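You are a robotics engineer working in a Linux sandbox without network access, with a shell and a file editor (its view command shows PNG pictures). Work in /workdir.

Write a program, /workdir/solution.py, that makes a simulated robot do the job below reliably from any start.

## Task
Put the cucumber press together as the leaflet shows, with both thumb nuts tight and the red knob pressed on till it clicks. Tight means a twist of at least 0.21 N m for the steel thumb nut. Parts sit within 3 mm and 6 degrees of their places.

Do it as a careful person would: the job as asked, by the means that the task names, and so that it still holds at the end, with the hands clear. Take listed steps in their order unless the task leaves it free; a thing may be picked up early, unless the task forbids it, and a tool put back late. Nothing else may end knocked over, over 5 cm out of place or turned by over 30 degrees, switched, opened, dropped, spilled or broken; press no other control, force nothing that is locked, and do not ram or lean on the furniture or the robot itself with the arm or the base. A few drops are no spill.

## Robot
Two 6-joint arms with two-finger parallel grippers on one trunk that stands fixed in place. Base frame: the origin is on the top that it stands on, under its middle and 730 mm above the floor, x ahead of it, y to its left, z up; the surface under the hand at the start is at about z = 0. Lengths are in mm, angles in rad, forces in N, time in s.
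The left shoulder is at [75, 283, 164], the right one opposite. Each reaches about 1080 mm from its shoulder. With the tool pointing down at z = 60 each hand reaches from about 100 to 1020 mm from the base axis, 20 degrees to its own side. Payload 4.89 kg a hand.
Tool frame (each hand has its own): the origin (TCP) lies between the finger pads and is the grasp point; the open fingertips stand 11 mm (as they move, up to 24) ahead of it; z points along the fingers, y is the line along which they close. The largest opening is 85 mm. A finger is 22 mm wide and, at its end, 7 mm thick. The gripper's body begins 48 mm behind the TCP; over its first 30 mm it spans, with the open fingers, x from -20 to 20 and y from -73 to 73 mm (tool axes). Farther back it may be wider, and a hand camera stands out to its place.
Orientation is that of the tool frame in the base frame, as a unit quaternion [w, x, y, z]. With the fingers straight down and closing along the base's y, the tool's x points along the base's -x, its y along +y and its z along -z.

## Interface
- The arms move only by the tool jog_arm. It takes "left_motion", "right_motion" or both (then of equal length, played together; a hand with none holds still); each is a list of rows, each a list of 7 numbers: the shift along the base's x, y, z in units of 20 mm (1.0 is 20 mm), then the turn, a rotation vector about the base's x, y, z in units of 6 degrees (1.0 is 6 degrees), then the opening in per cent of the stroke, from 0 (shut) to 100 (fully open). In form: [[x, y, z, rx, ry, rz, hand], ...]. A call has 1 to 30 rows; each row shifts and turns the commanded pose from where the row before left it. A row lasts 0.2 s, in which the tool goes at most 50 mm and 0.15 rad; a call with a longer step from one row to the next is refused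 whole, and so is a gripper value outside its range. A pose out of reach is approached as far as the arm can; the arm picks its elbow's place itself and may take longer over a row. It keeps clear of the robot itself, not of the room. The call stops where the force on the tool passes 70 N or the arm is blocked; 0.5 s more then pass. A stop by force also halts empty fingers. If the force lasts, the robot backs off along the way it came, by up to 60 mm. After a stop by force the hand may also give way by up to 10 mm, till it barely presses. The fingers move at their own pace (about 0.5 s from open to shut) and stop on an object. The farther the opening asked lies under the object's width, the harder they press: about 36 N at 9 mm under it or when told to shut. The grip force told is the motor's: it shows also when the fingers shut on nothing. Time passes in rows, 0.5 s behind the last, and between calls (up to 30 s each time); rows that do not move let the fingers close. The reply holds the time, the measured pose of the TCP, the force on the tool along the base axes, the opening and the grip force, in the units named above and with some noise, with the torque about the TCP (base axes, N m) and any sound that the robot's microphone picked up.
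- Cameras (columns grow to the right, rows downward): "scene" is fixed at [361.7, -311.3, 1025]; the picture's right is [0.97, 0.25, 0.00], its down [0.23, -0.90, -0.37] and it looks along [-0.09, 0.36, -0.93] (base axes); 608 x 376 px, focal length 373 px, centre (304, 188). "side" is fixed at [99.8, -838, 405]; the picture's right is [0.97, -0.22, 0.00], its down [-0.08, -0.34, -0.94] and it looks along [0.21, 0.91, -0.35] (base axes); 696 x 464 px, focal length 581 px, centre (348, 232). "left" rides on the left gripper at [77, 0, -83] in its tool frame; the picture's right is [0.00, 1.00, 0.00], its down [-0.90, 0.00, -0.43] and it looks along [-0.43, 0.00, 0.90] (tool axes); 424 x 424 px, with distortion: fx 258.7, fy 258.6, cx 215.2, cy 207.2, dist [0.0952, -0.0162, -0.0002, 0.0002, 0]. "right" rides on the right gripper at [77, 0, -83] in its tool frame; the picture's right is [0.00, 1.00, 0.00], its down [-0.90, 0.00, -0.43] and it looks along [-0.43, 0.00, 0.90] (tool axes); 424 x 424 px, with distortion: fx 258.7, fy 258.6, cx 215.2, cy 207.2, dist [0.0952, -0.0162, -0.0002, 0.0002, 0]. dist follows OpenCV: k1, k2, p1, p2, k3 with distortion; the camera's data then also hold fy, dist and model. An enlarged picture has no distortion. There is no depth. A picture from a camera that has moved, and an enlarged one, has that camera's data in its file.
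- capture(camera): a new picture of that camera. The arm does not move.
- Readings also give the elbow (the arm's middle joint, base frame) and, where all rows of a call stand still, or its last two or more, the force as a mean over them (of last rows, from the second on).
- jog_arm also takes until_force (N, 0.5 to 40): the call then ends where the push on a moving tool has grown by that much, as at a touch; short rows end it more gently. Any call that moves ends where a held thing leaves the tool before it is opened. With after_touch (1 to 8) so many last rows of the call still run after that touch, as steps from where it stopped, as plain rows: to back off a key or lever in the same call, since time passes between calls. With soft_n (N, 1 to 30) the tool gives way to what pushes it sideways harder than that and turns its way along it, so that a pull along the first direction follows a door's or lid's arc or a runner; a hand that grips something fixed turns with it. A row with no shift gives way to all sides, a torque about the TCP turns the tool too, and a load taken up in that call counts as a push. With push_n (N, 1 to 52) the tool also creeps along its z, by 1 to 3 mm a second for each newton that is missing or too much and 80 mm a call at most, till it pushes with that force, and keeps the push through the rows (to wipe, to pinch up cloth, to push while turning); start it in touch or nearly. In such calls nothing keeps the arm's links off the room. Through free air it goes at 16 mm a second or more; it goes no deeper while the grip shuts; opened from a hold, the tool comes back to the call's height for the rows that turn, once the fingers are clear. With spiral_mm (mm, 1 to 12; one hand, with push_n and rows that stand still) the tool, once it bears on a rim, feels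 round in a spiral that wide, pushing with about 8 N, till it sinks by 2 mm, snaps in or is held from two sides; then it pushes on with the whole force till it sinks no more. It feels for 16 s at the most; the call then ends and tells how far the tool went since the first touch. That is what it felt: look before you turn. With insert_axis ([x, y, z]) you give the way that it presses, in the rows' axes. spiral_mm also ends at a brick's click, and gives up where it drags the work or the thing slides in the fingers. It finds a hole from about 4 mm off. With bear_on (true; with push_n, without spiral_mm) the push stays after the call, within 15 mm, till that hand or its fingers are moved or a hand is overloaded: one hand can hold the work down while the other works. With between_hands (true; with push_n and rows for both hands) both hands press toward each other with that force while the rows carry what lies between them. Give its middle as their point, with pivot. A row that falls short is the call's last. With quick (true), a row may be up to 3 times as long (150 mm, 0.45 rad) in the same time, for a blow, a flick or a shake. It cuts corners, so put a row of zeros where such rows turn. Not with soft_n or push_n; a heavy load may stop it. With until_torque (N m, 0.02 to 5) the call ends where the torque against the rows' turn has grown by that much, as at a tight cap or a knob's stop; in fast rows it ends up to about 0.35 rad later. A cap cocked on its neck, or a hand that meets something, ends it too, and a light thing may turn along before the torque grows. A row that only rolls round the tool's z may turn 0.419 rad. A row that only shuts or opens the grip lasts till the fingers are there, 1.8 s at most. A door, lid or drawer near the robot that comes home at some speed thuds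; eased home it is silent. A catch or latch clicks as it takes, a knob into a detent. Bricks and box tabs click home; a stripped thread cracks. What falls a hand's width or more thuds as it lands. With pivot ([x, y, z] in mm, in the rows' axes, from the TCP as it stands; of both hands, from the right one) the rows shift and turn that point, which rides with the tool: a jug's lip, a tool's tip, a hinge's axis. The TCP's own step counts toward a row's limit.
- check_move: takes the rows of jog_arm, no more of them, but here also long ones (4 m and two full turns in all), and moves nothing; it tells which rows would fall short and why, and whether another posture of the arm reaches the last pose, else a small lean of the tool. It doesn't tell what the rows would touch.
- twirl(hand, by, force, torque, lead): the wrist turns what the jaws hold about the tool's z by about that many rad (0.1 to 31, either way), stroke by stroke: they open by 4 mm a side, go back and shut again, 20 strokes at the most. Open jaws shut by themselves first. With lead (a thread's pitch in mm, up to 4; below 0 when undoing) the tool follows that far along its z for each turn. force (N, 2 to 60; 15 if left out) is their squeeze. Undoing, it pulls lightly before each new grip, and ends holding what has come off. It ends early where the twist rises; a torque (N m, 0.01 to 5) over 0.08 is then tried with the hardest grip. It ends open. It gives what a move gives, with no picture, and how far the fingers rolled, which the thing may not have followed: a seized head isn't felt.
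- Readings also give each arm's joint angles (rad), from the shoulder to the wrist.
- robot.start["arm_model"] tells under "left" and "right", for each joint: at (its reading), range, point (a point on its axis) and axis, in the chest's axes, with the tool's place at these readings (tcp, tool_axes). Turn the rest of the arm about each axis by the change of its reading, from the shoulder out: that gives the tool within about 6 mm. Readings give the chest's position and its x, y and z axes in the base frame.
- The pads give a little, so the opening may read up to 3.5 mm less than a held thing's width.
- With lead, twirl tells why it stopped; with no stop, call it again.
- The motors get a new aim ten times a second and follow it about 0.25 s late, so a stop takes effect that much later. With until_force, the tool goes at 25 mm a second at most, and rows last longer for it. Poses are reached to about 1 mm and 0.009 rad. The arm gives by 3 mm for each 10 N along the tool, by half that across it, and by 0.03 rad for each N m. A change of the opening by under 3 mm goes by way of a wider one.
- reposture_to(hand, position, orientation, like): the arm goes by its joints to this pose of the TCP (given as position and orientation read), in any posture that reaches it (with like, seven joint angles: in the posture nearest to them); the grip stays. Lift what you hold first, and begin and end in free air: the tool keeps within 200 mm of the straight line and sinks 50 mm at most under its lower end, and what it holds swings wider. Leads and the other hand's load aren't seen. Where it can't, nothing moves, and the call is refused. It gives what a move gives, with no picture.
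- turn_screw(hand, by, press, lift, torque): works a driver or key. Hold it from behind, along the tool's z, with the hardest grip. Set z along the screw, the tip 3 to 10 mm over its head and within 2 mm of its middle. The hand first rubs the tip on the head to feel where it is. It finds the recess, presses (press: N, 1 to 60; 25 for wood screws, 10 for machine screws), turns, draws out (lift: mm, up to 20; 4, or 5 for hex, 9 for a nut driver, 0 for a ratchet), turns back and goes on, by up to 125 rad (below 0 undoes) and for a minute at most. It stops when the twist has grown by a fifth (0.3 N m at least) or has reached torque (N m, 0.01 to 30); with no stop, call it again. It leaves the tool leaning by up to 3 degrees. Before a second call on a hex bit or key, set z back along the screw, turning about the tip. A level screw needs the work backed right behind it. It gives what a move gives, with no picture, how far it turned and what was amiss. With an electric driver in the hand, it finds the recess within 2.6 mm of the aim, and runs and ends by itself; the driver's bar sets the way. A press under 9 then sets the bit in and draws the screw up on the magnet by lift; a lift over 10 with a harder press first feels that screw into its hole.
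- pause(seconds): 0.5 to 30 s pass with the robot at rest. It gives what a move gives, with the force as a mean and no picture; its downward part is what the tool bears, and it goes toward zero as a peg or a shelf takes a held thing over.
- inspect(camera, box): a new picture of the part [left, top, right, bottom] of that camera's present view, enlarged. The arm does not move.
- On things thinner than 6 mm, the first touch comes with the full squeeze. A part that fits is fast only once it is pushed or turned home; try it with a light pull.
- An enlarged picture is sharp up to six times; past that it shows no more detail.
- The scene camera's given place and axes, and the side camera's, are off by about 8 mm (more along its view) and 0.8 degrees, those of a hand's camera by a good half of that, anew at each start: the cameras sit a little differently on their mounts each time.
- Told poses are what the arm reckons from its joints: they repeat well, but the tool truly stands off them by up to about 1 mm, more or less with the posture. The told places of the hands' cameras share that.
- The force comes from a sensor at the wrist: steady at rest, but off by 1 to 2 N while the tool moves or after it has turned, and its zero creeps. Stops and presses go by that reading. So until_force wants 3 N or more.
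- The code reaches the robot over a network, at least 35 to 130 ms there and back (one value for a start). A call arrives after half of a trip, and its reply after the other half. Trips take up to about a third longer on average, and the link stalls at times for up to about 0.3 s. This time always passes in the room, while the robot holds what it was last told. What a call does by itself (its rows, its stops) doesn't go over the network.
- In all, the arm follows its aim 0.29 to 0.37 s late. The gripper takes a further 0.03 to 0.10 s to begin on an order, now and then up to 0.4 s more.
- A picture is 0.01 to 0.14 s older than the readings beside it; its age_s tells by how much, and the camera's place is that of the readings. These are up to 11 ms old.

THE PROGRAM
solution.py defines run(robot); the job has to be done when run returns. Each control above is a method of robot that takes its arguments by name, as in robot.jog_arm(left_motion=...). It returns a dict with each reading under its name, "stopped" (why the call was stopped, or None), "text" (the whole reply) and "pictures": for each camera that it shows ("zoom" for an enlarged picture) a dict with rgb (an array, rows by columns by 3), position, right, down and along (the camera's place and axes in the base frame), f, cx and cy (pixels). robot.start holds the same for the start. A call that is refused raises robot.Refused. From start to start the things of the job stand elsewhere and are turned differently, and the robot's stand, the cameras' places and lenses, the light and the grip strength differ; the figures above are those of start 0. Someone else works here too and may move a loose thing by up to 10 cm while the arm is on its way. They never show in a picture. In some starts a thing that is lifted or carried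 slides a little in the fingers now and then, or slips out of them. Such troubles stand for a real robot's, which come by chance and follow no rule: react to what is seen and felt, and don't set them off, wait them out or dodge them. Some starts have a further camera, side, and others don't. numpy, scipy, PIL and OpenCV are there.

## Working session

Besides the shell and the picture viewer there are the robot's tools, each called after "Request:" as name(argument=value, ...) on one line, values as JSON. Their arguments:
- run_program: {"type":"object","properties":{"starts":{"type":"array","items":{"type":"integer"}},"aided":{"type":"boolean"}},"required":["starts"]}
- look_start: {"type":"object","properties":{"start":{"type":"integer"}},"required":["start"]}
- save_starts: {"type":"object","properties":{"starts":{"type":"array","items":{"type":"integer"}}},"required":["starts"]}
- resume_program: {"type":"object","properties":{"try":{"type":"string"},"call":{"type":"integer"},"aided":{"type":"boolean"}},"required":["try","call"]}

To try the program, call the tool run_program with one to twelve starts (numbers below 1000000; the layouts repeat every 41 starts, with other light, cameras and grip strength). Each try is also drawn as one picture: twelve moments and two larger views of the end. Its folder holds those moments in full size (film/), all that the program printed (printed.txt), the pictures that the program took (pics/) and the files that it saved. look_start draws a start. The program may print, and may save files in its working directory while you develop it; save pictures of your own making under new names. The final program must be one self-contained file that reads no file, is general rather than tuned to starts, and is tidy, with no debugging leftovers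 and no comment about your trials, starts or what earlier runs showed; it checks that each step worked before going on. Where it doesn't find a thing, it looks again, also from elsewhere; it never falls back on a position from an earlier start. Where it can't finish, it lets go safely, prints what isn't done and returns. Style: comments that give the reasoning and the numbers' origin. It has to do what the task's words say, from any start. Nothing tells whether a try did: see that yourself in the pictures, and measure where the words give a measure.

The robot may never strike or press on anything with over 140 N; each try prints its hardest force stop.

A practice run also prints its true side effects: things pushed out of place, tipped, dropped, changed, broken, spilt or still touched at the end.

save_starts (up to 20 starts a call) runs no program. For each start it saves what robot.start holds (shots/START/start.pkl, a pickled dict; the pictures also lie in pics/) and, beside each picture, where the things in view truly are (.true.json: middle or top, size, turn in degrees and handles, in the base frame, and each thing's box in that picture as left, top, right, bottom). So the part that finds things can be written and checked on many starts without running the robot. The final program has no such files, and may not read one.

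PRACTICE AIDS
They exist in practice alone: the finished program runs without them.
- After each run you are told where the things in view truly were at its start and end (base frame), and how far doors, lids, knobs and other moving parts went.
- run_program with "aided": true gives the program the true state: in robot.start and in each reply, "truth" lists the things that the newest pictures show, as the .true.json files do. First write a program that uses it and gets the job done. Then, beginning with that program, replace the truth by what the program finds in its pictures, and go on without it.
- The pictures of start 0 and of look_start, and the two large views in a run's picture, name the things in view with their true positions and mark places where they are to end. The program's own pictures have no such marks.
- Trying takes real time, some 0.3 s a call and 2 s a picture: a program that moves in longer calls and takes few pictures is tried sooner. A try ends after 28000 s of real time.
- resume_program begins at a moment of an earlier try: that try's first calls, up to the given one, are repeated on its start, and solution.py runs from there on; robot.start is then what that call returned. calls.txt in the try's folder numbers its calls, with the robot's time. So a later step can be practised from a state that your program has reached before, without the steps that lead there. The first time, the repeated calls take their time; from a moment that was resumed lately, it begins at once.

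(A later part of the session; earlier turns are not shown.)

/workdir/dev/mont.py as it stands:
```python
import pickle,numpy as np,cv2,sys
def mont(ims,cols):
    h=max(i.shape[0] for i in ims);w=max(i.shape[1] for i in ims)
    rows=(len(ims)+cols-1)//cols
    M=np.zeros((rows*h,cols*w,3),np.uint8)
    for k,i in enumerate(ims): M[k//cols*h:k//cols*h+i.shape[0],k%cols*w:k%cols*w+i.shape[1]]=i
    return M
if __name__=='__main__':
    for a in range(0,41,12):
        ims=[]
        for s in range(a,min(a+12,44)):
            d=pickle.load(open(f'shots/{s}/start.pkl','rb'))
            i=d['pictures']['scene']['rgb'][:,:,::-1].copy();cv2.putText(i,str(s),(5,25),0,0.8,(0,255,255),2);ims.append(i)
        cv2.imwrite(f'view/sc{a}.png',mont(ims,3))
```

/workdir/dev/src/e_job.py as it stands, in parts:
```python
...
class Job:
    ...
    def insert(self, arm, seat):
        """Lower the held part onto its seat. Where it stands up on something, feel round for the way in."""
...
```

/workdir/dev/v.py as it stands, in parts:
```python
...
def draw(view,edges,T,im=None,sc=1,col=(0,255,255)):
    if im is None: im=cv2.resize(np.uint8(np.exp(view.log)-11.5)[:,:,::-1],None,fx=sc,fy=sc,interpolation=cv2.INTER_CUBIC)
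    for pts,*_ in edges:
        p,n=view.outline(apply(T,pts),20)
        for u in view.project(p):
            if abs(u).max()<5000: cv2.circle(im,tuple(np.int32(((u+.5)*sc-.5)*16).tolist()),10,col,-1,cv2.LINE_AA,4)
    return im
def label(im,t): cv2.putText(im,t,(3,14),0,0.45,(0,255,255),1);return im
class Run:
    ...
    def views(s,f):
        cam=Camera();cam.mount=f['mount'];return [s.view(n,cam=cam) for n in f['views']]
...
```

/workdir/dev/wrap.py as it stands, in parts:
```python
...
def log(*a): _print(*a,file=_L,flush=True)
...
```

```bash
cd /workdir; cat dev/src/d_arm.py
```

```text
# -------------------------------------------------------------------- arms

DOWN = np.diag([-1.0, 1.0, -1.0, 1.0])      # the tool pointing down at heading 0
LENS = np.array([[0, -0.903, -0.43, 77], [1, 0, 0, 0], [0, -0.43, 0.903, -83], [0, 0, 0, 1]])   # in the tool frame
CRUISE = 225.0      # a TCP height at which the fingers clear the finished press, 183 mm high
ALOFT = 295.0       # one at which they clear the leaflet too, 265 mm high


class Setback(Exception):
    """A step did not go as meant."""


def fingertip(width):
    """How far the fingertips stand ahead of the TCP: they swing on links 57.5 mm long."""
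    return np.sqrt(57.5 ** 2 - (width / 2 - 5.5) ** 2) - 33


def finger(width, side, margin=0.0):
    """Points that outline a finger and its links, in the tool frame."""
    tip, half = fingertip(width), width / 2
    levels = ((11, half + 7, tip), (11, half + 14, tip - 10), (14, half + 20, tip - 37), (20, 73, -48))
    return np.concatenate([grid((-x - margin, 0, x + margin), (side * half, side * (y + margin)), (z,))
                           for x, y, z in levels])


def line(start, goal, step):
    """Poses along a straight way, at most `step` mm and just under a row's 0.15 rad apart."""
    count = int(max(norm((goal - start)[:3, 3]) / step, norm(turn_of(goal @ inv(start))) / 0.145)) + 1
    return [blend(start, goal, share) for share in np.arange(1, count + 1) / count]


def helix(start, by, sink=0.0):
    """Poses along a roll about the tool's axis, at most 0.4 rad apart; a positive roll tightens."""
    shares = np.linspace(0, 1, int(abs(by) / 0.4) + 2)[1:]
    return [start @ upright((0, 0, share * sink), share * by) for share in shares]


class Arm:
    def __init__(self, robot, name, readings):
        self.robot, self.name, self.readings = robot, name, readings
        self.side = 1 if name == 'left' else -1
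        self.shoulder = np.add(robot.start['arm_model'][name]['point'][0], robot.start['chest position'])
        self.camera = Camera()
        self.aim = self.tool    # the commanded pose, from which rows count
        self.opening = 85.0
        self.clicked = False    # whether a click has been heard since this was last reset
        self.part = None        # what it holds
        self.grip = None        # that part's pose in the tool frame

    def call(self, control, **arguments):
        reply = getattr(self.robot, control)(**arguments)
        self.readings.update(reply)
        self.clicked |= any(sound in reply['text'].partition('heard')[2] for sound in ('snap', 'click'))
        return reply

    def read(self, what):
        return np.array(self.readings[f'{self.name}_{what}'])

    @property
    def tool(self):
        return pose(self.read('position'), Rotation.from_quat(np.roll(self.read('orientation'), -1)).as_rotvec())

    def posture(self, tool):
        """Heading of the arm's plane, its span from shoulder to wrist, and the elbow's place."""
        wrist = apply(tool, (0, 0, -242)) - self.shoulder
        swing = np.arctan2(wrist[1], wrist[0]) + self.side * np.arcsin(134 / max(norm(wrist[:2]), 134))
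        lean = np.arctan2(tool[:3, 2] @ heading(swing), -tool[2, 2])
        out, up = wrist @ heading(swing) - 100 * np.cos(lean), wrist[2] - 100 * np.sin(lean)
        span = np.hypot(out, up)
        rise = np.arctan2(up, out) + np.arccos(min((425 ** 2 + span ** 2 - 392 ** 2) / (850 * span), 1))
        return swing, span, self.shoulder + 425 * np.cos(rise) * heading(swing)

    def strain(self, tool):
        """How awkward a pose is: under 1 it is easy, from 100 on it is ruled out."""
        swing, span, elbow = self.posture(tool)
        near = norm((apply(tool, (0, 0, -242)) - self.shoulder)[:2])
        roll = abs(wrap(yaw_of(tool) - swing))
        if span > 808 or near < 215 or roll > 2.9:
            return 100.0
        return (max(span - 770, 0) / 20 + max(270 - near, 0) / 20 + max(roll - 2.5, 0) + 0.03 * roll
                + max(elbow[1] - 500, 0) / 4 + 0.2 * (self.side > 0))

    def rows(self, frames):
        rows, last = [], self.aim
        for frame in frames:
            shift, turn = (frame - last)[:3, 3] / 20, np.degrees(turn_of(frame @ inv(last))) / 6
            rows.append([*shift.tolist(), *turn.tolist(), self.opening / 0.85])
            last = frame
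        return rows

    def can_follow(self, frames):
        sparse = frames[::-(len(frames) // 30 + 1)][::-1]
        return 'fall short' not in self.robot.check_move(**{self.name + '_motion': self.rows(sparse)})['text']

    def follow(self, frames, **options):
        """Pass through the poses, a row for each. False if the arm was stopped on the way."""
        for first in range(0, len(frames), 30):
            start, chunk = self.aim, frames[first:first + 30]
            reply = self.call('jog_arm', **{self.name + '_motion': self.rows(chunk)}, **options)
            self.aim = chunk[-1]
            if "row's line" in reply['text']:
                # A touch leaves the command on its line, as far along as the tool got.
                way = (self.aim - start)[:3, 3]
                self.aim = blend(start, self.aim, np.clip((self.tool - start)[:3, 3] @ way / (way @ way + 1e-6), 0, 1))
            elif reply['stopped'] or 'out of reach' in reply['text']:
                self.aim = self.tool
            if self.part and self.read('width') < self.part.width / 2:
                name, self.part = self.part.name, None
                raise Setback(f'the {name} slipped out of the hand')
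            if reply['stopped']:
                return False
        return True

    def move(self, goal, step=25, **options):
        return self.follow(line(self.aim, goal, step), **options)

    def open_to(self, width):
        self.opening = float(np.clip(width, 0, 85))
        self.call('jog_arm', **{self.name + '_motion': [[0] * 6 + [self.opening / 0.85]]})

    def within_reach(self, tool):
        """The pose, drawn toward the shoulder or away from it as far as the arm needs."""
        for _ in range(3):
            out = (apply(tool, (0, 0, -242)) - self.shoulder) * (1, 1, 0)
            change = max(250 - norm(out), 0) - max(self.posture(tool)[1] - 800, 0)
            tool = pose(out / norm(out) * change) @ tool
        return tool

    def route(self, goal, height, via=()):
        """Up to `height`, across and down to the goal, without the wrist passing its stop."""
        ends = [self.within_reach(raised(end, max(height - end[2, 3], 0))) for end in (self.aim, goal)]
        rolls = [wrap(yaw_of(end) - self.posture(end)[0]) for end in ends]
        leans = [turn_of(upright((0, 0, 0), -yaw_of(end)) @ end @ DOWN) for end in ends]
        corners = np.array([ends[0][:3, 3], *via, ends[1][:3, 3]])
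        across = []
        for share in np.linspace(0, 1, 201):
            place = [np.interp(share, np.linspace(0, 1, len(corners)), axis) for axis in corners.T]
            lean = pose(turn=leans[0] + share * (leans[1] - leans[0])) @ DOWN
            frame = upright(place, yaw_of(across[-1] if across else ends[0])) @ lean
            yaw = self.posture(self.within_reach(frame))[0] + rolls[0] + share * (rolls[1] - rolls[0])
            across.append(self.within_reach(upright(place, yaw) @ lean))
        pace = 30 if self.part else 40
        frames = line(self.aim, ends[0], pace)
        for frame in across:
            if norm((frame - frames[-1])[:3, 3]) > pace - 5 or norm(turn_of(frame @ inv(frames[-1]))) > 0.11:
                frames += line(frames[-1], frame, 45)
        return frames + line(frames[-1], ends[1], pace) + line(ends[1], goal, pace)

    def way(self, goal, height):
        """A route to a pose that the arm can follow, straight or by the middle of the table; else None."""
        middle = (360, (self.aim[1, 3] + goal[1, 3]) / 4, max(height, (self.aim[2, 3] + goal[2, 3]) / 2))
        return next(filter(self.can_follow, (self.route(goal, height, via) for via in ([], [middle]))), None)

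    def travel(self, goal, height=CRUISE):
        """Go to a pose over the top of everything. False, with nothing moved, if there is no way."""
        frames = self.way(goal, height)
        if not frames:
            return False
        # A row at rest lets the arm settle, so that a picture agrees with the readings.
        if not self.follow(frames + [goal]):
            raise Setback(f'the {self.name} arm met something on its way')
        # Stops leave the command a little off where it is thought to be. The readings show
        # that, but they also wander by half a millimetre, so they count only in part.
        self.aim = blend(goal, self.tool, 0.4)
        return True

    def park(self):
        """Up high and turned inward, where neither it nor its shoulder is in the other arm's way."""
        goal = upright(self.shoulder + (60, -290 * self.side, 530), -self.side) @ DOWN
        if norm((goal - self.tool)[:3, 3]) > 20 and not self.travel(goal, 400):
            raise Setback(f'the {self.name} arm cannot get out of the way')

    def picture(self, box, held=False):
        """An enlarged picture, without the fingers; without the held part too, unless it is of that."""
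        reply = self.call('inspect', camera=self.name, box=[int(side) for side in box])
        view = View(reply['pictures']['zoom'], self.camera)
        for side in (-1, 1):
            view.hide(apply(self.tool, finger(self.read('width'), side)))
        if self.part and not held:
            view.hide(apply(self.tool @ self.grip, self.part.body))
        return view

    def pixels(self, tool, points):
        """Where points show in the camera's whole picture, to a few pixels."""
        local = apply(inv(tool @ LENS @ self.camera.mount), points)
        flat = local[:, :2] / np.maximum(local[:, 2:], 1)
        return (215, 207) + 259 * flat * (1 + 0.08 * np.minimum((flat ** 2).sum(1, keepdims=True), 2))

    def close_up(self, points, held=False):
        """An enlarged picture of these points."""
        pixels = np.clip(self.pixels(self.tool, points), 0, 424)
        half = np.clip(np.ptp(pixels, axis=0).max() / 2 + 18, 36, 212)
        middle = np.clip((pixels.min(0) + pixels.max(0)) / 2, half, 424 - half)
        return self.picture([*(middle - half), *(middle + half)], held)
```

```bash
cd /workdir; sed -n 1,260p dev/src/e_job.py
```

```text
# --------------------------------------------------------------------- job

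TIGHT = 0.21                    # N m, as the task asks
WIDE = (40, 0, 390, 350)        # the part of a hand camera's picture that the gripper leaves free


def play(part):
    """The freedom of a held part: it slides down between the pads, and a bar may pitch."""
    return (1, 0.5, 5, 0.01, 0.05, 0.01) if part.bar else (0.1, 0.3, 5, 0, 0, 0)


class Job:
    def __init__(self, robot):
        readings = dict(robot.start)
        self.arms = [Arm(robot, name, readings) for name in ('right', 'left')]
        self.overview = []      # pictures that together show the whole table
        self.base = None        # pose of the press's base
        self.bias = None        # by how much the fit of the held part is off in its close-up

    # ---- looking

    def use(self, arm):
        """Make room for an arm."""
        for other in self.arms:
            if other is not arm:
                other.park()

    def survey(self, shift=0.0):
        """Picture the table from three places, each `shift` mm off the usual one."""
        arm = self.arms[0]
        self.use(arm)
        arm.opening = 85.0
        self.overview = []
        for x, y, yaw in ((340, -250, -1.57), (300, 0, 1.57), (300, 290, 1.57)):
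            if arm.travel(arm.within_reach(upright((x + shift, y + shift / 2, 410), yaw) @ DOWN), 400):
                self.overview += [arm.picture(box) for box in ((0, 0, 260, 260), (164, 0, 424, 260))]
        for base in search(self.overview, BASE)[:1]:
            self.move_base(base)

    def look_pose(self, arm, spot, yaw, height):
        """The easiest pose at this heading with the camera about straight over a spot."""
        over = upright((*spot[:2], height), yaw) @ pose((LENS[0, 3], 0, 0)) @ DOWN
        away = (over[:3, 3] - arm.shoulder) * (1, 1, 0)
        options = [arm.within_reach(pose(away / norm(away) * by) @ over) for by in (0, 30, 60, 90)]
        costs = [arm.strain(tool) + norm((tool - over)[:2, 3]) / 25 for tool in options]
        return min(costs), options[np.argmin(costs)]

    def look_over(self, arm, spot, yaw, height=CRUISE):
        """Bring the camera over a spot, as near to that heading as it can go."""
        options = [self.look_pose(arm, spot, yaw + turn, height) for turn in angles(16)]
        for cost, tool in sorted(options, key=lambda option: option[0] + 2 * abs(wrap(yaw_of(option[1]) - yaw))):
            if cost < 100 and arm.travel(tool, max(height, CRUISE)):
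                return
        raise Setback(f'the {arm.name} camera cannot get over {np.round(spot[:2])}')

    def loose(self, views, part):
        """Sightings of a part that is not on the press."""
        return [frame for frame in search(views, part)
                if part is BASE or (abs(apply(inv(self.base), frame[:3, 3]))[:2] > (85, 55)).any()]

    def locate(self, arm, part, frame):
        """A part's pose from a close-up; if it is not where it was thought, from a look round. Else None."""
        for looked_round in (False, True):
            seen, share = fit_standing(arm.close_up(apply(frame, part.body)), part, frame, (10, 5, 2.5))
            if share > 0.6:
                return seen
            others = [] if looked_round else self.loose([arm.picture(WIDE)], part)
            if not others:
                return None
            frame = min(others, key=lambda other: norm((other - frame)[:2, 3]))

    def find_base(self, arm, x, ahead, yaw, height):
        """Locate the base, with the camera `ahead` of the point `x` on its long axis."""
        for _ in range(3):
            self.look_over(arm, apply(self.base, (x, 0, 0)) + ahead * heading(yaw), yaw, height)
            before, base = self.base, self.locate(arm, BASE, self.base)
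            if base is None:
                break
            self.move_base(base)
            if norm((base - before)[:2, 3]) < 15:
                return
        raise Setback('the base is not where it was seen')

    def move_base(self, base):
        """Note a new pose of the base. It looks the same from both ends, and the posts keep their names."""
        flipped = self.base is not None and base[:3, 0] @ self.base[:3, 0] < 0
        self.base = base @ upright((0, 0, 0), np.pi * flipped)

    def calibrate(self, arm):
        """Learn how a camera sits on its hand, from looks at one round part from all sides.

        Looks from opposite headings at two heights tell the sideways offset from the tilt;
        slanting looks give the offset along the view and the roll about it.
        """
        self.use(arm)
        arm.opening = 85.0
        easy = arm.shoulder[:2] + (300, -380 * arm.side)
        marks = [(part, frame) for part in (CUP, BARREL, NUT) for frame in self.loose(self.overview, part)[:1]]
        for part, frame in sorted(marks, key=lambda mark: norm(mark[1][:2, 3] - easy)):
            middle, sights = part.edges[0][0].mean(0), []
            for roll, height, ahead, aside in (
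                    (-1.57, 400, 0, 0), (-1.57, 190, 0, 0), (-1.57, ALOFT, 260, 0), (0, ALOFT, 60, 190),
                    (0, ALOFT, 60, -190), (1.57, ALOFT, 260, 0), (1.57, 190, 0, 0), (1.57, 400, 0, 0)):
                yaw = arm.posture(frame @ DOWN)[0] + roll
                try:
                    self.look_over(arm, apply(upright(frame[:3, 3], yaw), (-ahead, aside, 0)), yaw, height)
                except Setback:
                    continue
                view = arm.close_up(apply(frame, 1.3 * part.body))
                for rough in search([view], part)[:1]:
                    seen, _ = fit([view], part.edges, rough, (10, 10, 10, 0, 0, 0), (4, 2, 1, 1))
                    sights.append((view, view.project(apply(seen, middle))))
                if not sights:
                    break
            if len(sights) >= 6 and np.sort(arm.camera.calibrate(sights, apply(frame, middle)))[-2] < 1.5:
                return
        raise Setback(f'the {arm.name} camera could not be calibrated')

    # ---- picking up

    def risk(self, tool, opening, close=None):
        """A cost for the things that the hand may meet in this pose. A close view overrules the overview."""
        cost = 0.0
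        for margin, weight in ((2, 1.0), (8, 0.2), (16, 0.07)):
            camera = grid((62, 80, 95 + margin), (-12 - margin, 12 + margin), (-80,))
            points = apply(tool, np.concatenate([finger(opening, -1, margin), finger(opening, 1, margin), camera]))
            taken = occupied(self.overview, points)
            if close:
                taken = occupied([close], points, taken)
            # Most things are under 35 mm high; the press is not, and its posts are too thin to show.
            in_press = (abs(apply(inv(self.base), points)) < (80, 32, 185)).all(1)
            cost += weight * (taken * np.where(points[:, 2] < 35, 1, 0.15) + 3 * in_press).sum()
        return cost

    def grasps(self, arm, part, frame, close=None):
        """Tool poses in which an arm may grip a part where it lies, with their costs, the best first."""
        options = []
        for yaw in yaw_of(frame) + angles(2) if part.bar else angles(24):
            # Leaning the tool reaches farther, but the part has then to be set down and gripped anew.
            for lean in (0, -0.15, 0.15, -0.3, 0.3):
                tips = frame[:3, 3] + (0, 0, max(part.tips, 1.5 - frame[2, 3]) + 8 * abs(lean))
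                tool = upright(tips, yaw) @ pose(turn=(0, lean, 0)) @ pose((0, 0, fingertip(part.width))) @ DOWN
                cost = max(arm.strain(tool), arm.strain(raised(tool, 50))) + (6 + 10 * abs(lean) if lean else 0)
                if cost < 100:
                    cost += self.risk(tool, part.width + 16, close) + 0.1 * abs(wrap(yaw - yaw_of(arm.aim)))
                    options.append((cost, tool))
        return sorted(options, key=lambda option: option[0])

    def examine(self, part, frame):
        """Look down on a supposed part. Returns its pose, an arm and its grip on it, or None."""
        arms = list(self.arms)
        for _ in range(4):
            plans = [(*option, arm) for arm in arms for option in self.grasps(arm, part, frame)[:1]]
            if not plans:
                break
            _, tool, arm = min(plans, key=lambda plan: plan[0])
            self.use(arm)
            arm.opening = 85.0
            self.look_over(arm, frame[:3, 3], yaw_of(tool), ALOFT)
            before, frame = frame, self.locate(arm, part, frame)
            if frame is None:
                break
            if norm((frame - before)[:2, 3]) < 25:
                for _, tool in self.grasps(arm, part, frame, arm.picture(WIDE))[:24]:
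                    if arm.can_follow(arm.route(tool, CRUISE)):
                        return frame, arm, tool
                arms.remove(arm)
        return None

    def pick(self, part):
        """Find a part and lift it; returns the arm that holds it."""
        found = next(filter(None, (self.examine(part, rough) for rough in self.loose(self.overview, part)[:3])), None)
        if not found:
            raise Setback(f'the {part.name} was not found within reach')
        frame, arm, tool = found
        arm.opening = part.width + 16
        clearance = part.height - part.tips + 12
        if not arm.travel(raised(tool, clearance)):
            raise Setback(f'the {part.name} is out of reach')
        seen, share = fit_standing(arm.close_up(apply(frame, part.body)), part, frame)
        if share < 0.4 or norm((seen - frame)[:2, 3]) > 3:
            raise Setback(f'the {part.name} has been moved')
        self.grab(arm, part, frame, tool)
        for view in self.overview:
            view.hide(apply(frame, part.body))
        arm.move(raised(tool, clearance), 10)
        return arm

    def grab(self, arm, part, frame, tool):
        """Lower the open fingers round a part and shut them."""
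        if not (arm.move(raised(tool, 5), 4, until_force=6) and arm.move(tool, 2, until_force=6)):
            if arm.tool[2, 3] > tool[2, 3] + 4:
                raise Setback(f'the fingers met something beside the {part.name}')
            arm.move(raised(arm.aim, 1.5))
        arm.open_to(part.width + 4)
        grip = inv(arm.tool) @ frame
        arm.open_to(0)
        if abs(arm.read('width') - part.width) > 4:
            arm.open_to(part.width + 16)
            raise Setback(f'the {part.name} is not between the fingers')
        # The fingers centre the part between them and square it with their pads.
        arm.grip = pose(grip[:3, 3] * (1, 0, 1), (0, np.arctan2(grip[0, 2], grip[2, 2]), 0))
        # Here its pose is known, so this close-up shows by how much such a fit is off.
        frame = arm.tool @ arm.grip
        seen, _ = fit([arm.close_up(apply(frame, part.body))], part.close_edges, frame, play(part), (2, 1.2, 0.8))
        arm.part, self.bias = part, inv(frame) @ seen

    def gauge(self, arm):
        """Measure anew how the held part sits in the fingers; returns its pose."""
        part, frame = arm.part, arm.tool @ arm.grip
        view = arm.close_up(apply(frame, np.concatenate([part.body, part.body - (0, 0, 6)])), held=True)
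        pitches = (0, -0.06, 0.06, -0.12, 0.12, -0.2, 0.2) if part.bar else (0,)
        guesses = [raised(frame, -drop) @ pose(turn=(0, pitch, 0)) @ self.bias
                   for drop in (0, -6, -3, 3, 6, 9, 12) for pitch in pitches]
        seen, share = best_fit([view], part.close_edges, guesses, play(part))
        seen = seen @ inv(self.bias)
        # Under 1.2 mm, a change is rather the fit's noise than a slide.
        if share > 0.45 and norm(apply(seen, part.body) - apply(frame, part.body), axis=1).max() > 1.2:
            grip = inv(arm.tool) @ seen
            arm.grip = pose(grip[:3, 3] * (1, 0, 1), (0, np.arctan2(grip[0, 2], grip[2, 2]), 0))
        return arm.tool @ arm.grip

    def let_go(self, arm):
        part, arm.part = arm.part, None
        arm.open_to(part.width + 12)
        arm.move(raised(arm.aim, part.height - part.tips + 10), 12)

    def carry_height(self, arm):
        """A TCP height at which the held part clears the press by 25 mm."""
        return max(CRUISE, 195 + arm.grip[2, 3])

    def set_down(self, arm):
        """Stand the held part on a free spot that is easy to reach."""
        spots = grid(np.arange(200, 461, 20), np.arange(-200, 261, 20))
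        around = np.concatenate([rings((radius, 0)) for radius in range(10, 131, 10)])
        room = np.where(occupied(self.overview, spots[:, None] + around), norm(around, axis=1), 140).min(1)
        costs = [self.arms[0].strain(upright(spot + (0, 0, 30)) @ DOWN) for spot in spots] - room / 20
        for spot in spots[np.argsort(costs)[:40]]:
            frame = min((upright(spot, yaw) for yaw in angles(8)),
                        key=lambda frame: arm.strain(raised(frame, 195) @ inv(arm.grip)))
            if (arm.strain(raised(frame, 195) @ inv(arm.grip)) < 3
                    and arm.travel(raised(frame, 40) @ inv(arm.grip), self.carry_height(arm))):
                self.gauge(arm)
                arm.move(raised(frame, 30) @ inv(arm.grip), 5)
                if arm.move(raised(frame, 14) @ inv(arm.grip), 5, until_force=5):
                    arm.move(raised(frame, -4) @ inv(arm.grip), 1.5, until_force=5)
                    return self.let_go(arm)
        raise Setback(f'there is no room to set the {arm.part.name} down')

    # ---- putting together

    def sight_seat(self, arm, x, yaw):
        """Where the held part is to sit, from a fresh look straight down on what it goes onto."""
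        part, height = arm.part, self.carry_height(arm)
        if part.bar:
            # Held crosswise and off to the side, a bar leaves both studs in view.
            yaw = min(yaw - np.pi / 2, yaw + np.pi / 2,
                      key=lambda yaw: self.look_pose(arm, self.base[:3, 3], yaw, ALOFT)[0])
            height = ALOFT
        self.find_base(arm, x, 20 * part.bar, yaw, height)
```

```bash
cd /workdir; sed -n 260,490p dev/src/e_job.py
```

```text
        self.find_base(arm, x, 20 * part.bar, yaw, height)
        under = {STRAINER: SHELF, BARREL: STRAINER, PLUNGER: BARREL, KNOB: PLUNGER}.get(part)
        frame = self.base
        if under:
            edges, frame = PIN if part is KNOB else under.close_edges[:2], raised(frame, under.seat)
            view = arm.close_up(apply(frame, rings((30, under.height)) if under.bar else edges[0][0]))
            seen, share = best_fit([view], edges, around(frame, 2), (2, 2, 0.5, 0, 0, 0))
        else:
            edges = [STUDS[POSTS.index(x)]] if part is NUT else STUDS
            views = [arm.close_up(apply(frame, edge[0])) for edge in edges]
            seen, share = best_fit(views, edges, around(frame, 2), (1.5, 1.5, 0.5, 0, 0, 0.02 * part.bar))
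        frame = seen if share > 0.5 and part is not CUP else frame
        return upright((*apply(frame, (x, 0, 0))[:2], part.seat), yaw_of(frame))

    def place(self, arm, x):
        """Carry the held part to the press and put it on. False if it had to be set down for a new grip."""
        part = arm.part
        # At 0.7 rad to the line of the posts, neither the knuckles nor the camera meet them.
        turns = angles(2) if part.bar else np.array((-0.7, 0.7, np.pi - 0.7, np.pi + 0.7))

        def tool(turn):
            return self.base @ upright((x, 0, part.seat), turn) @ inv(arm.grip)

        def strain(turn):
            look = self.look_pose(arm, tool(turn)[:3, 3], yaw_of(tool(turn)), self.carry_height(arm))[0]
            return max(arm.strain(tool(turn)), arm.strain(raised(tool(turn), 195 - part.seat))) + 0.3 * min(look, 5)

        turn = next((turn for turn in sorted(turns, key=strain) if strain(turn) < (4 if arm.side > 0 else 100)
                     and arm.way(tool(turn), self.carry_height(arm))), None)
        if turn is None or tilt_of(DOWN @ arm.grip) > 0.1:
            self.set_down(arm)
            return False
        seat = self.sight_seat(arm, x, yaw_of(self.base) + turn) @ upright((0, 0, 0), turn)
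        if not arm.travel(raised(seat, part.entry - part.seat + 22) @ inv(arm.grip), self.carry_height(arm)):
            raise Setback('the press is out of reach')
        self.insert(arm, seat)
        self.let_go(arm)
        return True

    def insert(self, arm, seat):
        """Lower the held part onto its seat. Where it stands up on something, feel round for the way in."""
        part = arm.part
        arm.clicked = False
        above = self.gauge(arm)[2, 3] - part.seat
        # The fits leave 0.5 to 0.75 mm of play and have chamfers, hence steps of 1.2 mm.
        for offset in [(0, 0, 0), (0, 0, 0), *(1.2 * heading(angles(6))), *(2.4 * heading(angles(6) + 0.5))]:
            home = pose(offset) @ seat @ inv(arm.grip)
            # Where the fingertips would land first, the part drops the last few millimetres by itself.
            lowest = max(part.floor + fingertip(part.width) - home[2, 3], -3)
            arm.move(raised(home, above), 2, until_force=8)
            if arm.move(raised(home, min(above, max(lowest, 0) + 8)), 3, until_force=8):
                arm.move(raised(home, lowest), 1.5, until_force=8)
            above = self.gauge(arm)[2, 3] - part.seat
            if above < max(lowest, 0) + (6 if part is KNOB else 2):
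                return
            arm.move(raised(arm.aim, 5), 2.5, until_force=10)
            above = self.gauge(arm)[2, 3] - part.seat
        arm.move(raised(arm.aim, part.entry - part.seat - above + 10), 3, until_force=10)
        raise Setback(f'the {part.name} does not go home')

    def seated(self, arm, part, x):
        """The pose of a part on the press, from a slanting look and one from above; None unless it is home."""
        seat, yaw, views = self.base @ pose((x, 0, part.seat)), yaw_of(arm.aim), []
        edges = PIN if part is PLUNGER else part.close_edges
        arm.opening = 85.0
        for aside in (110, 0):
            self.look_over(arm, seat[:3, 3] - aside * heading(yaw), yaw)
            views.append(arm.close_up(apply(seat, edges[0][0])))
        # A nut may be anywhere on its thread.
        drops = (0, 4, 8) if part is NUT else (0, -5, -10)
        frame, share = best_fit(views, edges, [guess for drop in drops for guess in around(raised(seat, -drop), 2)],
                                (3, 3, 5, 0.03, 0.03, 0.03 * part.bar) if part is not PLUNGER else (3, 3, 5, 0, 0, 0))
        off = (frame - seat)[:3, 3]
        if share > 0.5 and norm(off[:2]) < 4 and off[2] < (6 if part is KNOB else 3) and tilt_of(frame) < 0.1:
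            return frame
        return None

    def reach_over(self, tool):
        """Bring an arm to an upright pose at whatever heading suits it; returns the arm."""
        for arm in self.arms:
            self.use(arm)
            for roll in (0, -0.8, 0.8, -1.6, 1.6):
                goal = upright(tool[:3, 3], arm.posture(tool)[0] + roll) @ DOWN
                if arm.strain(goal) < 10 and arm.travel(goal):
                    return arm
        raise Setback('the press is out of reach')

    def tighten(self, nut):
        """Run a nut down its stud and tighten it."""
        reach = NUT.tips + fingertip(NUT.width)
        arm = self.reach_over(upright(nut[:3, 3] + (0, 0, reach + 25)) @ DOWN)
        arm.opening = NUT.width + 10
        middle = upright(nut[:3, 3] + (0, 0, reach), yaw_of(arm.aim)) @ DOWN
        if not arm.move(middle, 4, until_force=6):
            raise Setback('the fingers met something beside the thumb nut')
        back, ahead = (next((by for by in (2.4, 1.8, 1.2, 0.6) if arm.can_follow(helix(middle, way * (by + 0.1)))), 0)
                       for way in (-1, 1))
        stroke = back + ahead
        if stroke < 1.2:
            raise Setback('there is no room to turn the thumb nut')
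        foot, sink, twists = nut[2, 3], LEAD * stroke / (2 * np.pi), 0
        before = np.inf
        # The 8 mm of thread take 40 rad; it may take another turn to catch.
        for _ in range(int(50 / stroke) + 8):
            arm.follow(helix(arm.aim, wrap(yaw_of(arm.aim) - yaw_of(middle)) - back))
            arm.move(raised(middle, foot - nut[2, 3]) @ upright((0, 0, 0), -back), 3)
            guess = raised(nut, foot - nut[2, 3])
            seen, share = fit([arm.close_up(apply(guess, NUT.body))], NUT.close_edges[:1], guess, (0.3, 0.3, 3, 0, 0, 0), (1.5, 1, 0.8))
            if share < 0.4:
                raise Setback('the thumb nut is not on its stud')
            foot = np.clip(seen[2, 3], NUT_HOME, foot)
            if before - seen[2, 3] > 0.3 * sink:
                # So light a grip slips on the nut once it bears, and cannot spin the press.
                arm.open_to(NUT.width - 3)
                arm.follow(helix(arm.aim, stroke, min(sink, foot - NUT_HOME)))
                arm.open_to(NUT.width + 10)
            elif self.twist(arm) >= TIGHT:
                arm.move(raised(arm.aim, 30), 12)
                if foot > NUT_HOME + 2.5:
                    raise Setback('the thumb nut binds before it is down')
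                return
            before = seen[2, 3]
        raise Setback('the thumb nut does not get tight')

    def twist(self, arm):
        """Turn the nut between the open fingers with the hardest grip; returns the twist that it stood."""
        # The sensor's zero shifts as the wrist rolls, so take it at both ends of the turn.
        step, count = 0.04, 29
        start = arm.aim
        arm.follow(helix(start, step * count))
        last = arm.read('moment')[2]
        arm.follow(helix(arm.aim, -step * count))
        zeros = np.linspace(arm.read('moment')[2], last, count + 1)[1:]
        arm.open_to(0)
        # The pads pass on most as they climb the nut's knurls, which come every 0.52 rad; the turn
        # covers two of them. The readings chatter by 0.06 N m, so three are taken together. From
        # about 0.35 N m on the press would turn on the table, so 0.28 is enough.
        twists, best = [], 0.0
        for zero in zeros:
            arm.follow(helix(arm.aim, step))
            twists.append(arm.read('moment')[2] - zero)
            best = max(best, sum(twists[-3:]) / 3)
            if best > 0.28:
                break
        arm.open_to(NUT.width + 10)
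        return best

    def press_knob(self, knob):
        """Push the knob down with the shut fingertips, unless it has clicked already."""
        if any(arm.clicked for arm in self.arms):
            return
        tool = upright((*knob[:2, 3], KNOB.seat + KNOB.height + fingertip(0))) @ DOWN
        arm = self.reach_over(raised(tool, 25))
        arm.open_to(0)
        top = arm.aim
        for force in (15, 30, 40):
            arm.move(raised(top, -45), 1.5, until_force=force)
            arm.move(top, 8)
            if arm.clicked:
                return
        raise Setback('the knob has not clicked')

    def recover(self):
        """After a setback: hands empty and up."""
        for arm in self.arms:
            if arm.part:
                self.set_down(arm)
            if arm.aim[2, 3] < CRUISE:
                arm.move(arm.within_reach(raised(arm.aim, CRUISE - arm.aim[2, 3])))

    def fit_part(self, part, x=0.0):
        """One step of the leaflet, tried anew from a fresh look at the table until it has worked."""
        arm = None
        for attempt in range(7):
            try:
                frame = None
                if attempt:
                    self.survey(40.0 * (attempt % 3 - 1))
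                    self.find_base(self.arms[0], 0, -40, yaw_of(self.arms[0].aim), ALOFT)
                    frame = self.seated(self.arms[0], part, x)
                if frame is None:
                    arm = self.pick(part)
                    if not self.place(arm, x):
                        continue
                    frame = self.seated(arm, part, x)
                    if frame is None:
                        raise Setback(f'the {part.name} does not sit right')
                if part is NUT:
                    self.tighten(upright(frame[:3, 3]))
                elif part is KNOB:
                    self.press_knob(frame)
                return
            except Setback as setback:
                print(f'Setback: {setback}.')
                self.recover()
        raise Setback(f'the {part.name} is not in place')

    def begin(self):
        for arm in self.arms:
            arm.move(raised(arm.aim, 420 - arm.aim[2, 3]), 40)
        for arm in sorted(self.arms, key=lambda arm: arm.side * arm.aim[1, 3]):
            if arm.side < 0:
                arm.travel(upright((380, -300, 420)) @ DOWN, 420)
            else:
                arm.travel(upright((420, 280, 450)) @ DOWN, 420)
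        self.survey()
        for arm in self.arms:
            self.calibrate(arm)

    def run(self):
        self.begin()
        for part in (CUP, SHELF, STRAINER, BARREL, PLUNGER, YOKE):
            self.fit_part(part)
        for x in POSTS:
            self.fit_part(NUT, x)
        self.fit_part(KNOB)


def run(robot):
    try:
        Job(robot).run()
    except Setback as setback:
        print('Not done:', setback)
```

```bash
cd /workdir; cat dev/wrap.py dev/p3.py dev/v.py dev/show.py dev/L dev/tr.py dev/sub.py dev/build.py
```

```text
# ======== dev wrapper
import pickle,time,traceback,sys
np.set_printoptions(precision=2,suppress=True,linewidth=250)
_L=open('log.txt','w');_S={'n':0,'t':0,'truth':{},'fits':[],'views':{}}
def log(*a): _print(*a,file=_L,flush=True)
_print=print
def print(*a):
    _print('[%d]'%_S['n'],*a);log('PRINT',*a);_S['t']+=1
    if _S['t']>=globals().get('_MAXP',99): raise SystemError('dev abort')
class _Robot:
    def __init__(s,r): s.r=r;s.start=r.start;s.Refused=r.Refused
    def __getattr__(s,name):
        def f(**k):
            _S['n']+=1
            try: o=getattr(s.r,name)(**k)
            except Exception as e: log(_S['n'],name,'REFUSED',e);raise
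            extra=[l for l in o['text'].split('\n') if not l.startswith(('left_','right_','chest','time','left joints','right joints','head pan'))]
            h=k.get('hand') or k.get('camera') or ('left' if 'left_motion' in k else 'right' if 'right_motion' in k else _S.get('h','right'));_S['h']=h
            who='<'.join(f.name for f in traceback.extract_stack()[-2:-8:-1] if f.name not in('call','follow','run','fit_part','g','_run','<module>','<genexpr>'))[:44]
            if name=='check_move':
                if 'fall short' in o['text']: log(_S['n'],'check',h[0],who,o['text'][:260].replace('\n',' '))
            elif name in('inspect','capture'): _S['truth'][_S['n']]=o.get('truth');_S['pic']=_S['n']
            elif 'quiet' in _S: _S['quiet'].append(round(o[h+'_moment'][2]*100))
            else: log(_S['n'],'%.0fs'%o['time'],name[:5],h[0],who,'n%d'%len(k.get(h+'_motion',[])),o[h+'_position'],'F',o[h+'_contact_force'],'M',o[h+'_moment'],'w',o[h+'_width'],o[h+'_grasp_force'],'ey%.0f'%o['left_elbow'][1],' '.join(extra).replace("the force on the tool changed by as much as was asked; the commanded pose now lies on the row's line, as far along as the tool got",'TOUCH')[:400])
            return o
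        return f
_vi=View.__init__
def _vinit(s,picture,camera):
    _vi(s,picture,camera);s.n=_S.get('pic');_S['views'][s.n]=({k:v for k,v in picture.items() if k!='rgb'},_S['h'],s.clear)
View.__init__=_vinit
_fit=fit;_best=best_fit
def _ename(edges):
    for k,v in globals().items():
        if isinstance(v,Part) and v.edges[0][0] is edges[0][0]: return k
    return 'PIN' if edges[0][0] is PIN[0][0] else 'STUDS'
def _logfit(who,views,edges,guess,freedom,fr,q):
    d=inv(guess)@fr;T=_S['truth'].get(views[-1].n);e='';nm=_ename(edges)
    if T:
        key={'STRAINER':'funnel','PIN':'plunger','STUDS':'press base','BASE':'press base'}.get(nm,nm.lower())
        T=[t for t in T if t['name'].endswith(key)]
        if T: t=min(T,key=lambda t:norm(fr[:2,3]-t['centre'][:2]));hh={'PIN':94,'STUDS':153,'BASE':153}.get(nm) or globals()[nm].height;e='ERR %s tilt %s/%.1f'%((apply(fr,(0,0,hh/2))-t['centre']).round(1),t['tilt'],np.degrees(tilt_of(fr)))
    log('   FIT',who,nm,[v.n for v in views],'q%.2f'%q,fr[:3,3].round(1),'d',d[:3,3].round(1),np.degrees(turn_of(d)).round(1),e)
    _S['fits'].append(dict(who=who,name=nm,views=[v.n for v in views],guess=guess,frame=fr,q=q,mount=views[0].camera.mount,freedom=freedom,edges=edges))
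def fit(views,edges,guess,freedom,*a,**k):
    fr,q=_fit(views,edges,guess,freedom,*a,**k);who=sys._getframe(1).f_code.co_name
    if who=='fit_standing': who=sys._getframe(2).f_code.co_name if freedom[2]==0 else 'search'
    if who not in('search','best_fit','<listcomp>'): _logfit(who,views,edges,guess,freedom,fr,q)
    return fr,q
def best_fit(views,edges,guesses,freedom):
    fr,q=_best(views,edges,guesses,freedom);_logfit(sys._getframe(1).f_code.co_name,views,edges,guesses[0],freedom,fr,q);return fr,q
_cal=Camera.calibrate
def _calib(s,*a):
    r=_cal(s,*a);log('   MOUNT',s.mount[:3,3],np.degrees(turn_of(s.mount)),'miss',r);return r
Camera.calibrate=_calib
_tw=Job.twist
def twist(s,arm):
    _S['quiet']=[];r=_tw(s,arm);log('   TWIST %.2f'%r,_S.pop('quiet'));return r
Job.twist=twist
_search=search
def search(views,part,*a):
    t=time.process_time();r=_search(views,part,*a);log('   SEARCH',part.name,[v.n for v in views],[f[:3,3].round() for f in r[:4]],'%.1fs'%(time.process_time()-t));return r
_run=run
def run(robot):
    t=time.time()
    try: _run(_Robot(robot));_print('END')
    except Exception: log(traceback.format_exc());_print(traceback.format_exc()[-200:] if 'dev abort' not in traceback.format_exc()[-30:] else 'abort')
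    finally:
        _S['views']={k:(p,h,np.packbits(c),c.shape) for k,(p,h,c) in _S['views'].items()}
        pickle.dump(_S,open('rec.pkl','wb'));log('real %.0f s, cpu %.0f'%(time.time()-t,time.process_time()))
_MAXP=3
import sys,time;sys.path.insert(0,'/workdir/dev')
from u import *
from mont import mont
from build import src
exec(src('[abc]_*'))
NAMES={'press base':BASE,'juice cup':CUP,'press shelf':SHELF,'strainer funnel':STRAINER,'press barrel':BARREL,'press plunger':PLUNGER,'press yoke':YOKE,'steel thumb nut':NUT,'palm knob':KNOB}
def tpose(t): return upright((*t['centre'][:2],t['foot_top_z'][0]),np.radians(t['yaw']))
def draw(view,edges,T,im=None,sc=1,col=(0,255,255)):
    if im is None: im=cv2.resize(np.uint8(np.exp(view.log)-11.5)[:,:,::-1],None,fx=sc,fy=sc,interpolation=cv2.INTER_CUBIC)
    for pts,*_ in edges:
        p,n=view.outline(apply(T,pts),20)
        for u in view.project(p):
            if abs(u).max()<5000: cv2.circle(im,tuple(np.int32(((u+.5)*sc-.5)*16).tolist()),10,col,-1,cv2.LINE_AA,4)
    return im
def label(im,t): cv2.putText(im,t,(3,14),0,0.45,(0,255,255),1);return im
class Run:
    def __init__(s,name):
        s.d='/workdir/runs/'+name;s.S=pickle.load(open(s.d+'/rec.pkl','rb'));s.fits=s.S['fits'];s.name=name
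        fs=sorted(glob.glob(s.d+'/pics/*_zoom.png'),key=lambda f:int(f.split('/')[-1].split('_')[0]))
        ks=sorted(s.S['views']);s.files=dict(zip(ks,fs[-len(ks):]))
    def view(s,n,mount=None,cam=None):
        p,h,c,sh=s.S['views'][n];p=dict(p,rgb=cv2.imread(s.files[n])[:,:,::-1])
        if cam is None: cam=Camera();cam.mount=np.eye(4) if mount is None else mount
        v=View(p,cam);v.clear=np.unpackbits(c)[:sh[0]*sh[1]].reshape(sh);v.n=n;v.hand=h;return v
    def views(s,f):
        cam=Camera();cam.mount=f['mount'];return [s.view(n,cam=cam) for n in f['views']]
    def true(s,n,key,near=None):
        T=[t for t in s.S['truth'].get(n) or [] if t['name'].endswith(key)]
        return min(T,key=lambda t:0 if near is None else norm(near[:2]-t['centre'][:2])) if T else None
# show.py RUN[,RUN] who[,who] [NAME,NAME] [size] [cols]
from v import *
a=sys.argv+['']*4;size=int(a[4] or 300);ims=[]
for name in a[1].split(','):
    R=Run(name)
    for f in R.fits:
        if (f['who'] in a[2].split(',') or str(f['views'][-1]) in a[2].split(',')) and (a[3] in('','-') or f['name'] in a[3].split(',')):
            E=f.get('edges') or globals().get(f['name'],[]);E=E.edges if isinstance(E,Part) else E
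            for v in R.views(f):
                sc=size/v.log.shape[0];ims.append(label(draw(v,E,f['frame'],sc=sc),'%s %s %d q%.2f'%(name[9:],f['who'],v.n,f['q'])))
cols=int(a[5] or 5);ims=[cv2.resize(i,(size,size)) for i in ims[:30]];ims+=[ims[0]*0]*(-len(ims)%cols)
cv2.imwrite('/tmp/m.png',np.vstack([np.hstack(ims[i:i+cols]) for i in range(0,len(ims),cols)]));print(len(ims))
#!/bin/bash
# usage: L run from to
awk -v a=${2:-0} -v b=${3:-99999} '{if($1 ~ /^[0-9]+$/) n=$1; if(n>=a&&n<=b) print}' /workdir/runs/$1/log.txt | sed 's/jog_a //; s/ ey[0-9]*//; s/stopped in row//; s/(right hand)://; s/(left hand)://; s/, /,/g; s/  */ /g' | cut -c1-${4:-210}
import pickle,sys
S=pickle.load(open('/workdir/runs/%s/rec.pkl'%sys.argv[1],'rb'));last={}
for n,T in S['truth'].items():
    if not int(sys.argv[3])<=n<=int(sys.argv[4]):continue
    for t in T or []:
        if t['name'].split()[-1] in sys.argv[2]:
            k=(t['centre'],t['yaw'],t['tilt'],t['foot_top_z'])
            if k not in last.setdefault(t['name'],[]): print(n,t['name'],*k);last[t['name']].append(k)
import os;os.chdir('/workdir/dev/src')
def sub(f,a,b,n=1):
    s=open(f).read();assert a in s,a;open(f,'w').write(s.replace(a,b) if n==0 else s.replace(a,b,n))
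def between(f,a,b,new):
    s=open(f).read();i=s.index(a);j=s.index(b,i+1) if b else len(s);open(f,'w').write(s[:i]+new+s[j:])
import glob,sys
def src(pat='*'): return ''.join(open(f).read() for f in sorted(glob.glob(f'/workdir/dev/src/{pat}.py')))
if __name__=='__main__':
    s=src()
    for f in sys.argv[1:]: s+='\n'+open(f).read()
    open('/workdir/solution.py','w').write(s);compile(s,'s','exec');print(s.count('\n'),'lines')
```

```bash
cd /workdir; for s in 1 2 5 9 10 11; do echo "== $s"; grep -n -B6 "PRINT Setback: the base" runs/020_start$s/log.txt | grep -E "FIT|SEARCH|PRINT" | cut -c1-200 | head -8; done; echo; grep -h "FIT locate BASE" runs/020_start*/log.txt | awk '{print $5}' | sort | tr '\n' ' '
```

```text
== 1
100-   FIT grab SHELF [121] q1.00 [196.4 168.5  11.9] d [-0.1 -0.2 -0.2] [ 0.  -0.   0.1] ERR [ 0.4  0.5 -0.1] tilt 0/0.1
103-   FIT locate BASE [126] q0.47 [284.4 -21.5   0. ] d [0.1 0.  0. ] [0. 0. 0.] ERR [ 0.4 -0.5  0.5] tilt 0/0.0
104-   SEARCH base [127] [] 0.8s
105:PRINT Setback: the base is not where it was seen.
== 2
226-   FIT grab YOKE [299] q0.99 [370.  308.8  11.4] d [ 0.8  0.1 -0.7] [ 0. -0. -0.] ERR [-0.  -0.2 -0.6] tilt 0/0.0
230-   FIT locate BASE [305] q0.57 [369.5 -48.1   0. ] d [-1.   0.4  0. ] [ 0.   0.  -0.1] ERR [-1.5  0.9  0.5] tilt 0/0.0
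231-   SEARCH base [306] [] 1.0s
232:PRINT Setback: the base is not where it was seen.
== 5
260-   FIT grab YOKE [331] q0.99 [264.1 344.9  11.5] d [ 0.3  0.  -0.6] [ 0.   0.  -0.1] ERR [-0.8 -0.1 -0.5] tilt 0/0.3
263-   FIT locate BASE [336] q0.37 [420.3  10.5   0. ] d [-1.5 -1.2  0. ] [ 0.   0.  -0.3] ERR [-3.7 -1.5  0.5] tilt 0/0.0
264-   SEARCH base [337] [] 0.8s
265:PRINT Setback: the base is not where it was seen.
== 9
154-   FIT grab BARREL [191] q0.95 [ 460.9 -245.     0.4] d [-0.   0.1  0.3] [-0. -0.  0.] ERR [-0.2  0.1  0.4] tilt 0/0.1
157-   FIT locate BASE [196] q0.59 [210.7  30.9   0. ] d [-0.5 -0.4  0. ] [0.  0.  0.1] ERR [-1.3 -0.1  0.5] tilt 0/0.0
158-   SEARCH base [197] [array([211.,  31.,   0.])] 0.9s
159-   FIT locate BASE [198] q0.57 [210.7  30.9   0. ] d [-0.6 -0.3  0. ] [ 0.   0.  -0.1] ERR [-1.3 -0.1  0.5] tilt 0/0.0
160:PRINT Setback: the base is not where it was seen.
172-   SEARCH base [210, 211, 214, 215, 218, 219] [array([211.,  32.,   0.]), array([201.,  68.,   0.]), array([575.,  42.,   0.])] 4.1s
174-   FIT locate BASE [222] q0.59 [211.1  30.7   0. ] d [-0.3 -0.3  0. ] [ 0.   0.  -0.3] ERR [-0.9 -0.3  0.5] tilt 0/0.0
175-   SEARCH base [223] [array([212.,  32.,   0.])] 1.0s
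== 10
103-   FIT grab SHELF [121] q1.00 [257.3 328.   11.7] d [ 0.1 -0.3 -0.5] [ 0.1 -0.  -0. ] ERR [ 0.3 -0.  -0.3] tilt 0/0.3
106-   FIT locate BASE [126] q0.39 [209.9  45.4   0. ] d [ 0.1 -0.   0. ] [0. 0. 0.] ERR [-0.1  0.4  0.5] tilt 0/0.0
107-   SEARCH base [127] [] 0.7s
108:PRINT Setback: the base is not where it was seen.
248-   FIT grab YOKE [322] q0.99 [288.2 403.5  11.6] d [-0.1 -0.4 -0.4] [ 0.1 -0.  -0.2] ERR [ 0.2  0.5 -0.4] tilt 0/0.2
251-   FIT locate BASE [327] q0.53 [210.1  45.    0. ] d [-0.6 -0.4  0. ] [0. 0. 0.] ERR [0.1 0.  0.5] tilt 0/0.0
252-   SEARCH base [328] [] 0.7s
253:PRINT Setback: the base is not where it was seen.
== 11
421-   SEARCH base [520, 521, 524, 525, 528, 529] [array([188., -59.,   0.]), array([152., -92.,   0.]), array([ 572., -235.,    0.]), array([572.,  36.,   0.])] 2.5s
423-   FIT locate BASE [532] q0.59 [189.1 -58.   -0. ] d [0.6 0.3 0. ] [0.  0.  0.3] ERR [-0.9 -0.   0.5] tilt 0/0.0
424-   SEARCH base [533] [array([190., -58.,   0.])] 0.7s
425-   FIT locate BASE [534] q0.58 [189.  -58.2   0. ] d [0.5 0.3 0. ] [0.  0.  0.2] ERR [-1.  -0.2  0.5] tilt 0/0.0
426:PRINT Setback: the base is not where it was seen.
431-   SEARCH base [538, 539, 542, 543, 546, 547] [array([188., -60.,   0.]), array([ 657., -232.,    0.]), array([ 658., -270.,    0.])] 3.2s
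433-   FIT locate BASE [550] q0.51 [188.9 -58.1   0. ] d [0.3 0.3 0. ] [0.  0.  0.2] ERR [-1.1 -0.1  0.5] tilt 0/0.0
434-   SEARCH base [551] [array([190., -58.,   0.])] 0.8s

q0.37 q0.39 q0.39 q0.45 q0.47 q0.51 q0.53 q0.55 q0.55 q0.55 q0.56 q0.56 q0.57 q0.57 q0.57 q0.58 q0.59 q0.59 q0.59 q0.60 q0.61 q0.61 q0.62 q0.62 q0.64 q0.65 q0.65 q0.65 q0.65 q0.66 q0.67 q0.67 q0.67 q0.68 q0.68 q0.69 q0.69 q0.70 q0.70 q0.70 q0.71 q0.71 q0.71 q0.72 q0.72 q0.73 q0.73 q0.73 q0.73 q0.73 q0.75 q0.75 q0.75 q0.75 q0.76 q0.76 q0.77 q0.77 q0.78 q0.79 q0.80 q0.81 q0.83 q0.84 q0.84 q0.85 q0.86 q0.86 q0.87 q0.88 q0.88 q0.89 q0.89 q0.93 q0.95 q0.96 q1.00 
```

```bash
cd /workdir/dev; cat > /tmp/a.py <<'E'
import sys;sys.path.insert(0,'/workdir/dev')
from v import *
ims=[]
for s,n in ((1,126),(2,305),(5,336),(9,196),(9,222),(10,126),(10,327),(11,532)):
    R=Run('020_start%d'%s)
    f=[f for f in R.fits if f['views'][-1]==n][0]
    v=R.views(f)[0];sc=400/v.log.shape[0]
    im=draw(v,f['edges'],f['frame'],sc=sc)
    m=cv2.resize(v.clear,im.shape[1::-1],interpolation=0)==0
    im[m]=im[m]*0.7+(60,0,60)
    ims.append(label(im,'%d %d q%.2f'%(s,n,f['q'])))
cv2.imwrite('/tmp/m.png',np.vstack([np.hstack(ims[:4]),np.hstack(ims[4:])]))
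E
python3 /tmp/a.py
```

```text
(no output)
```

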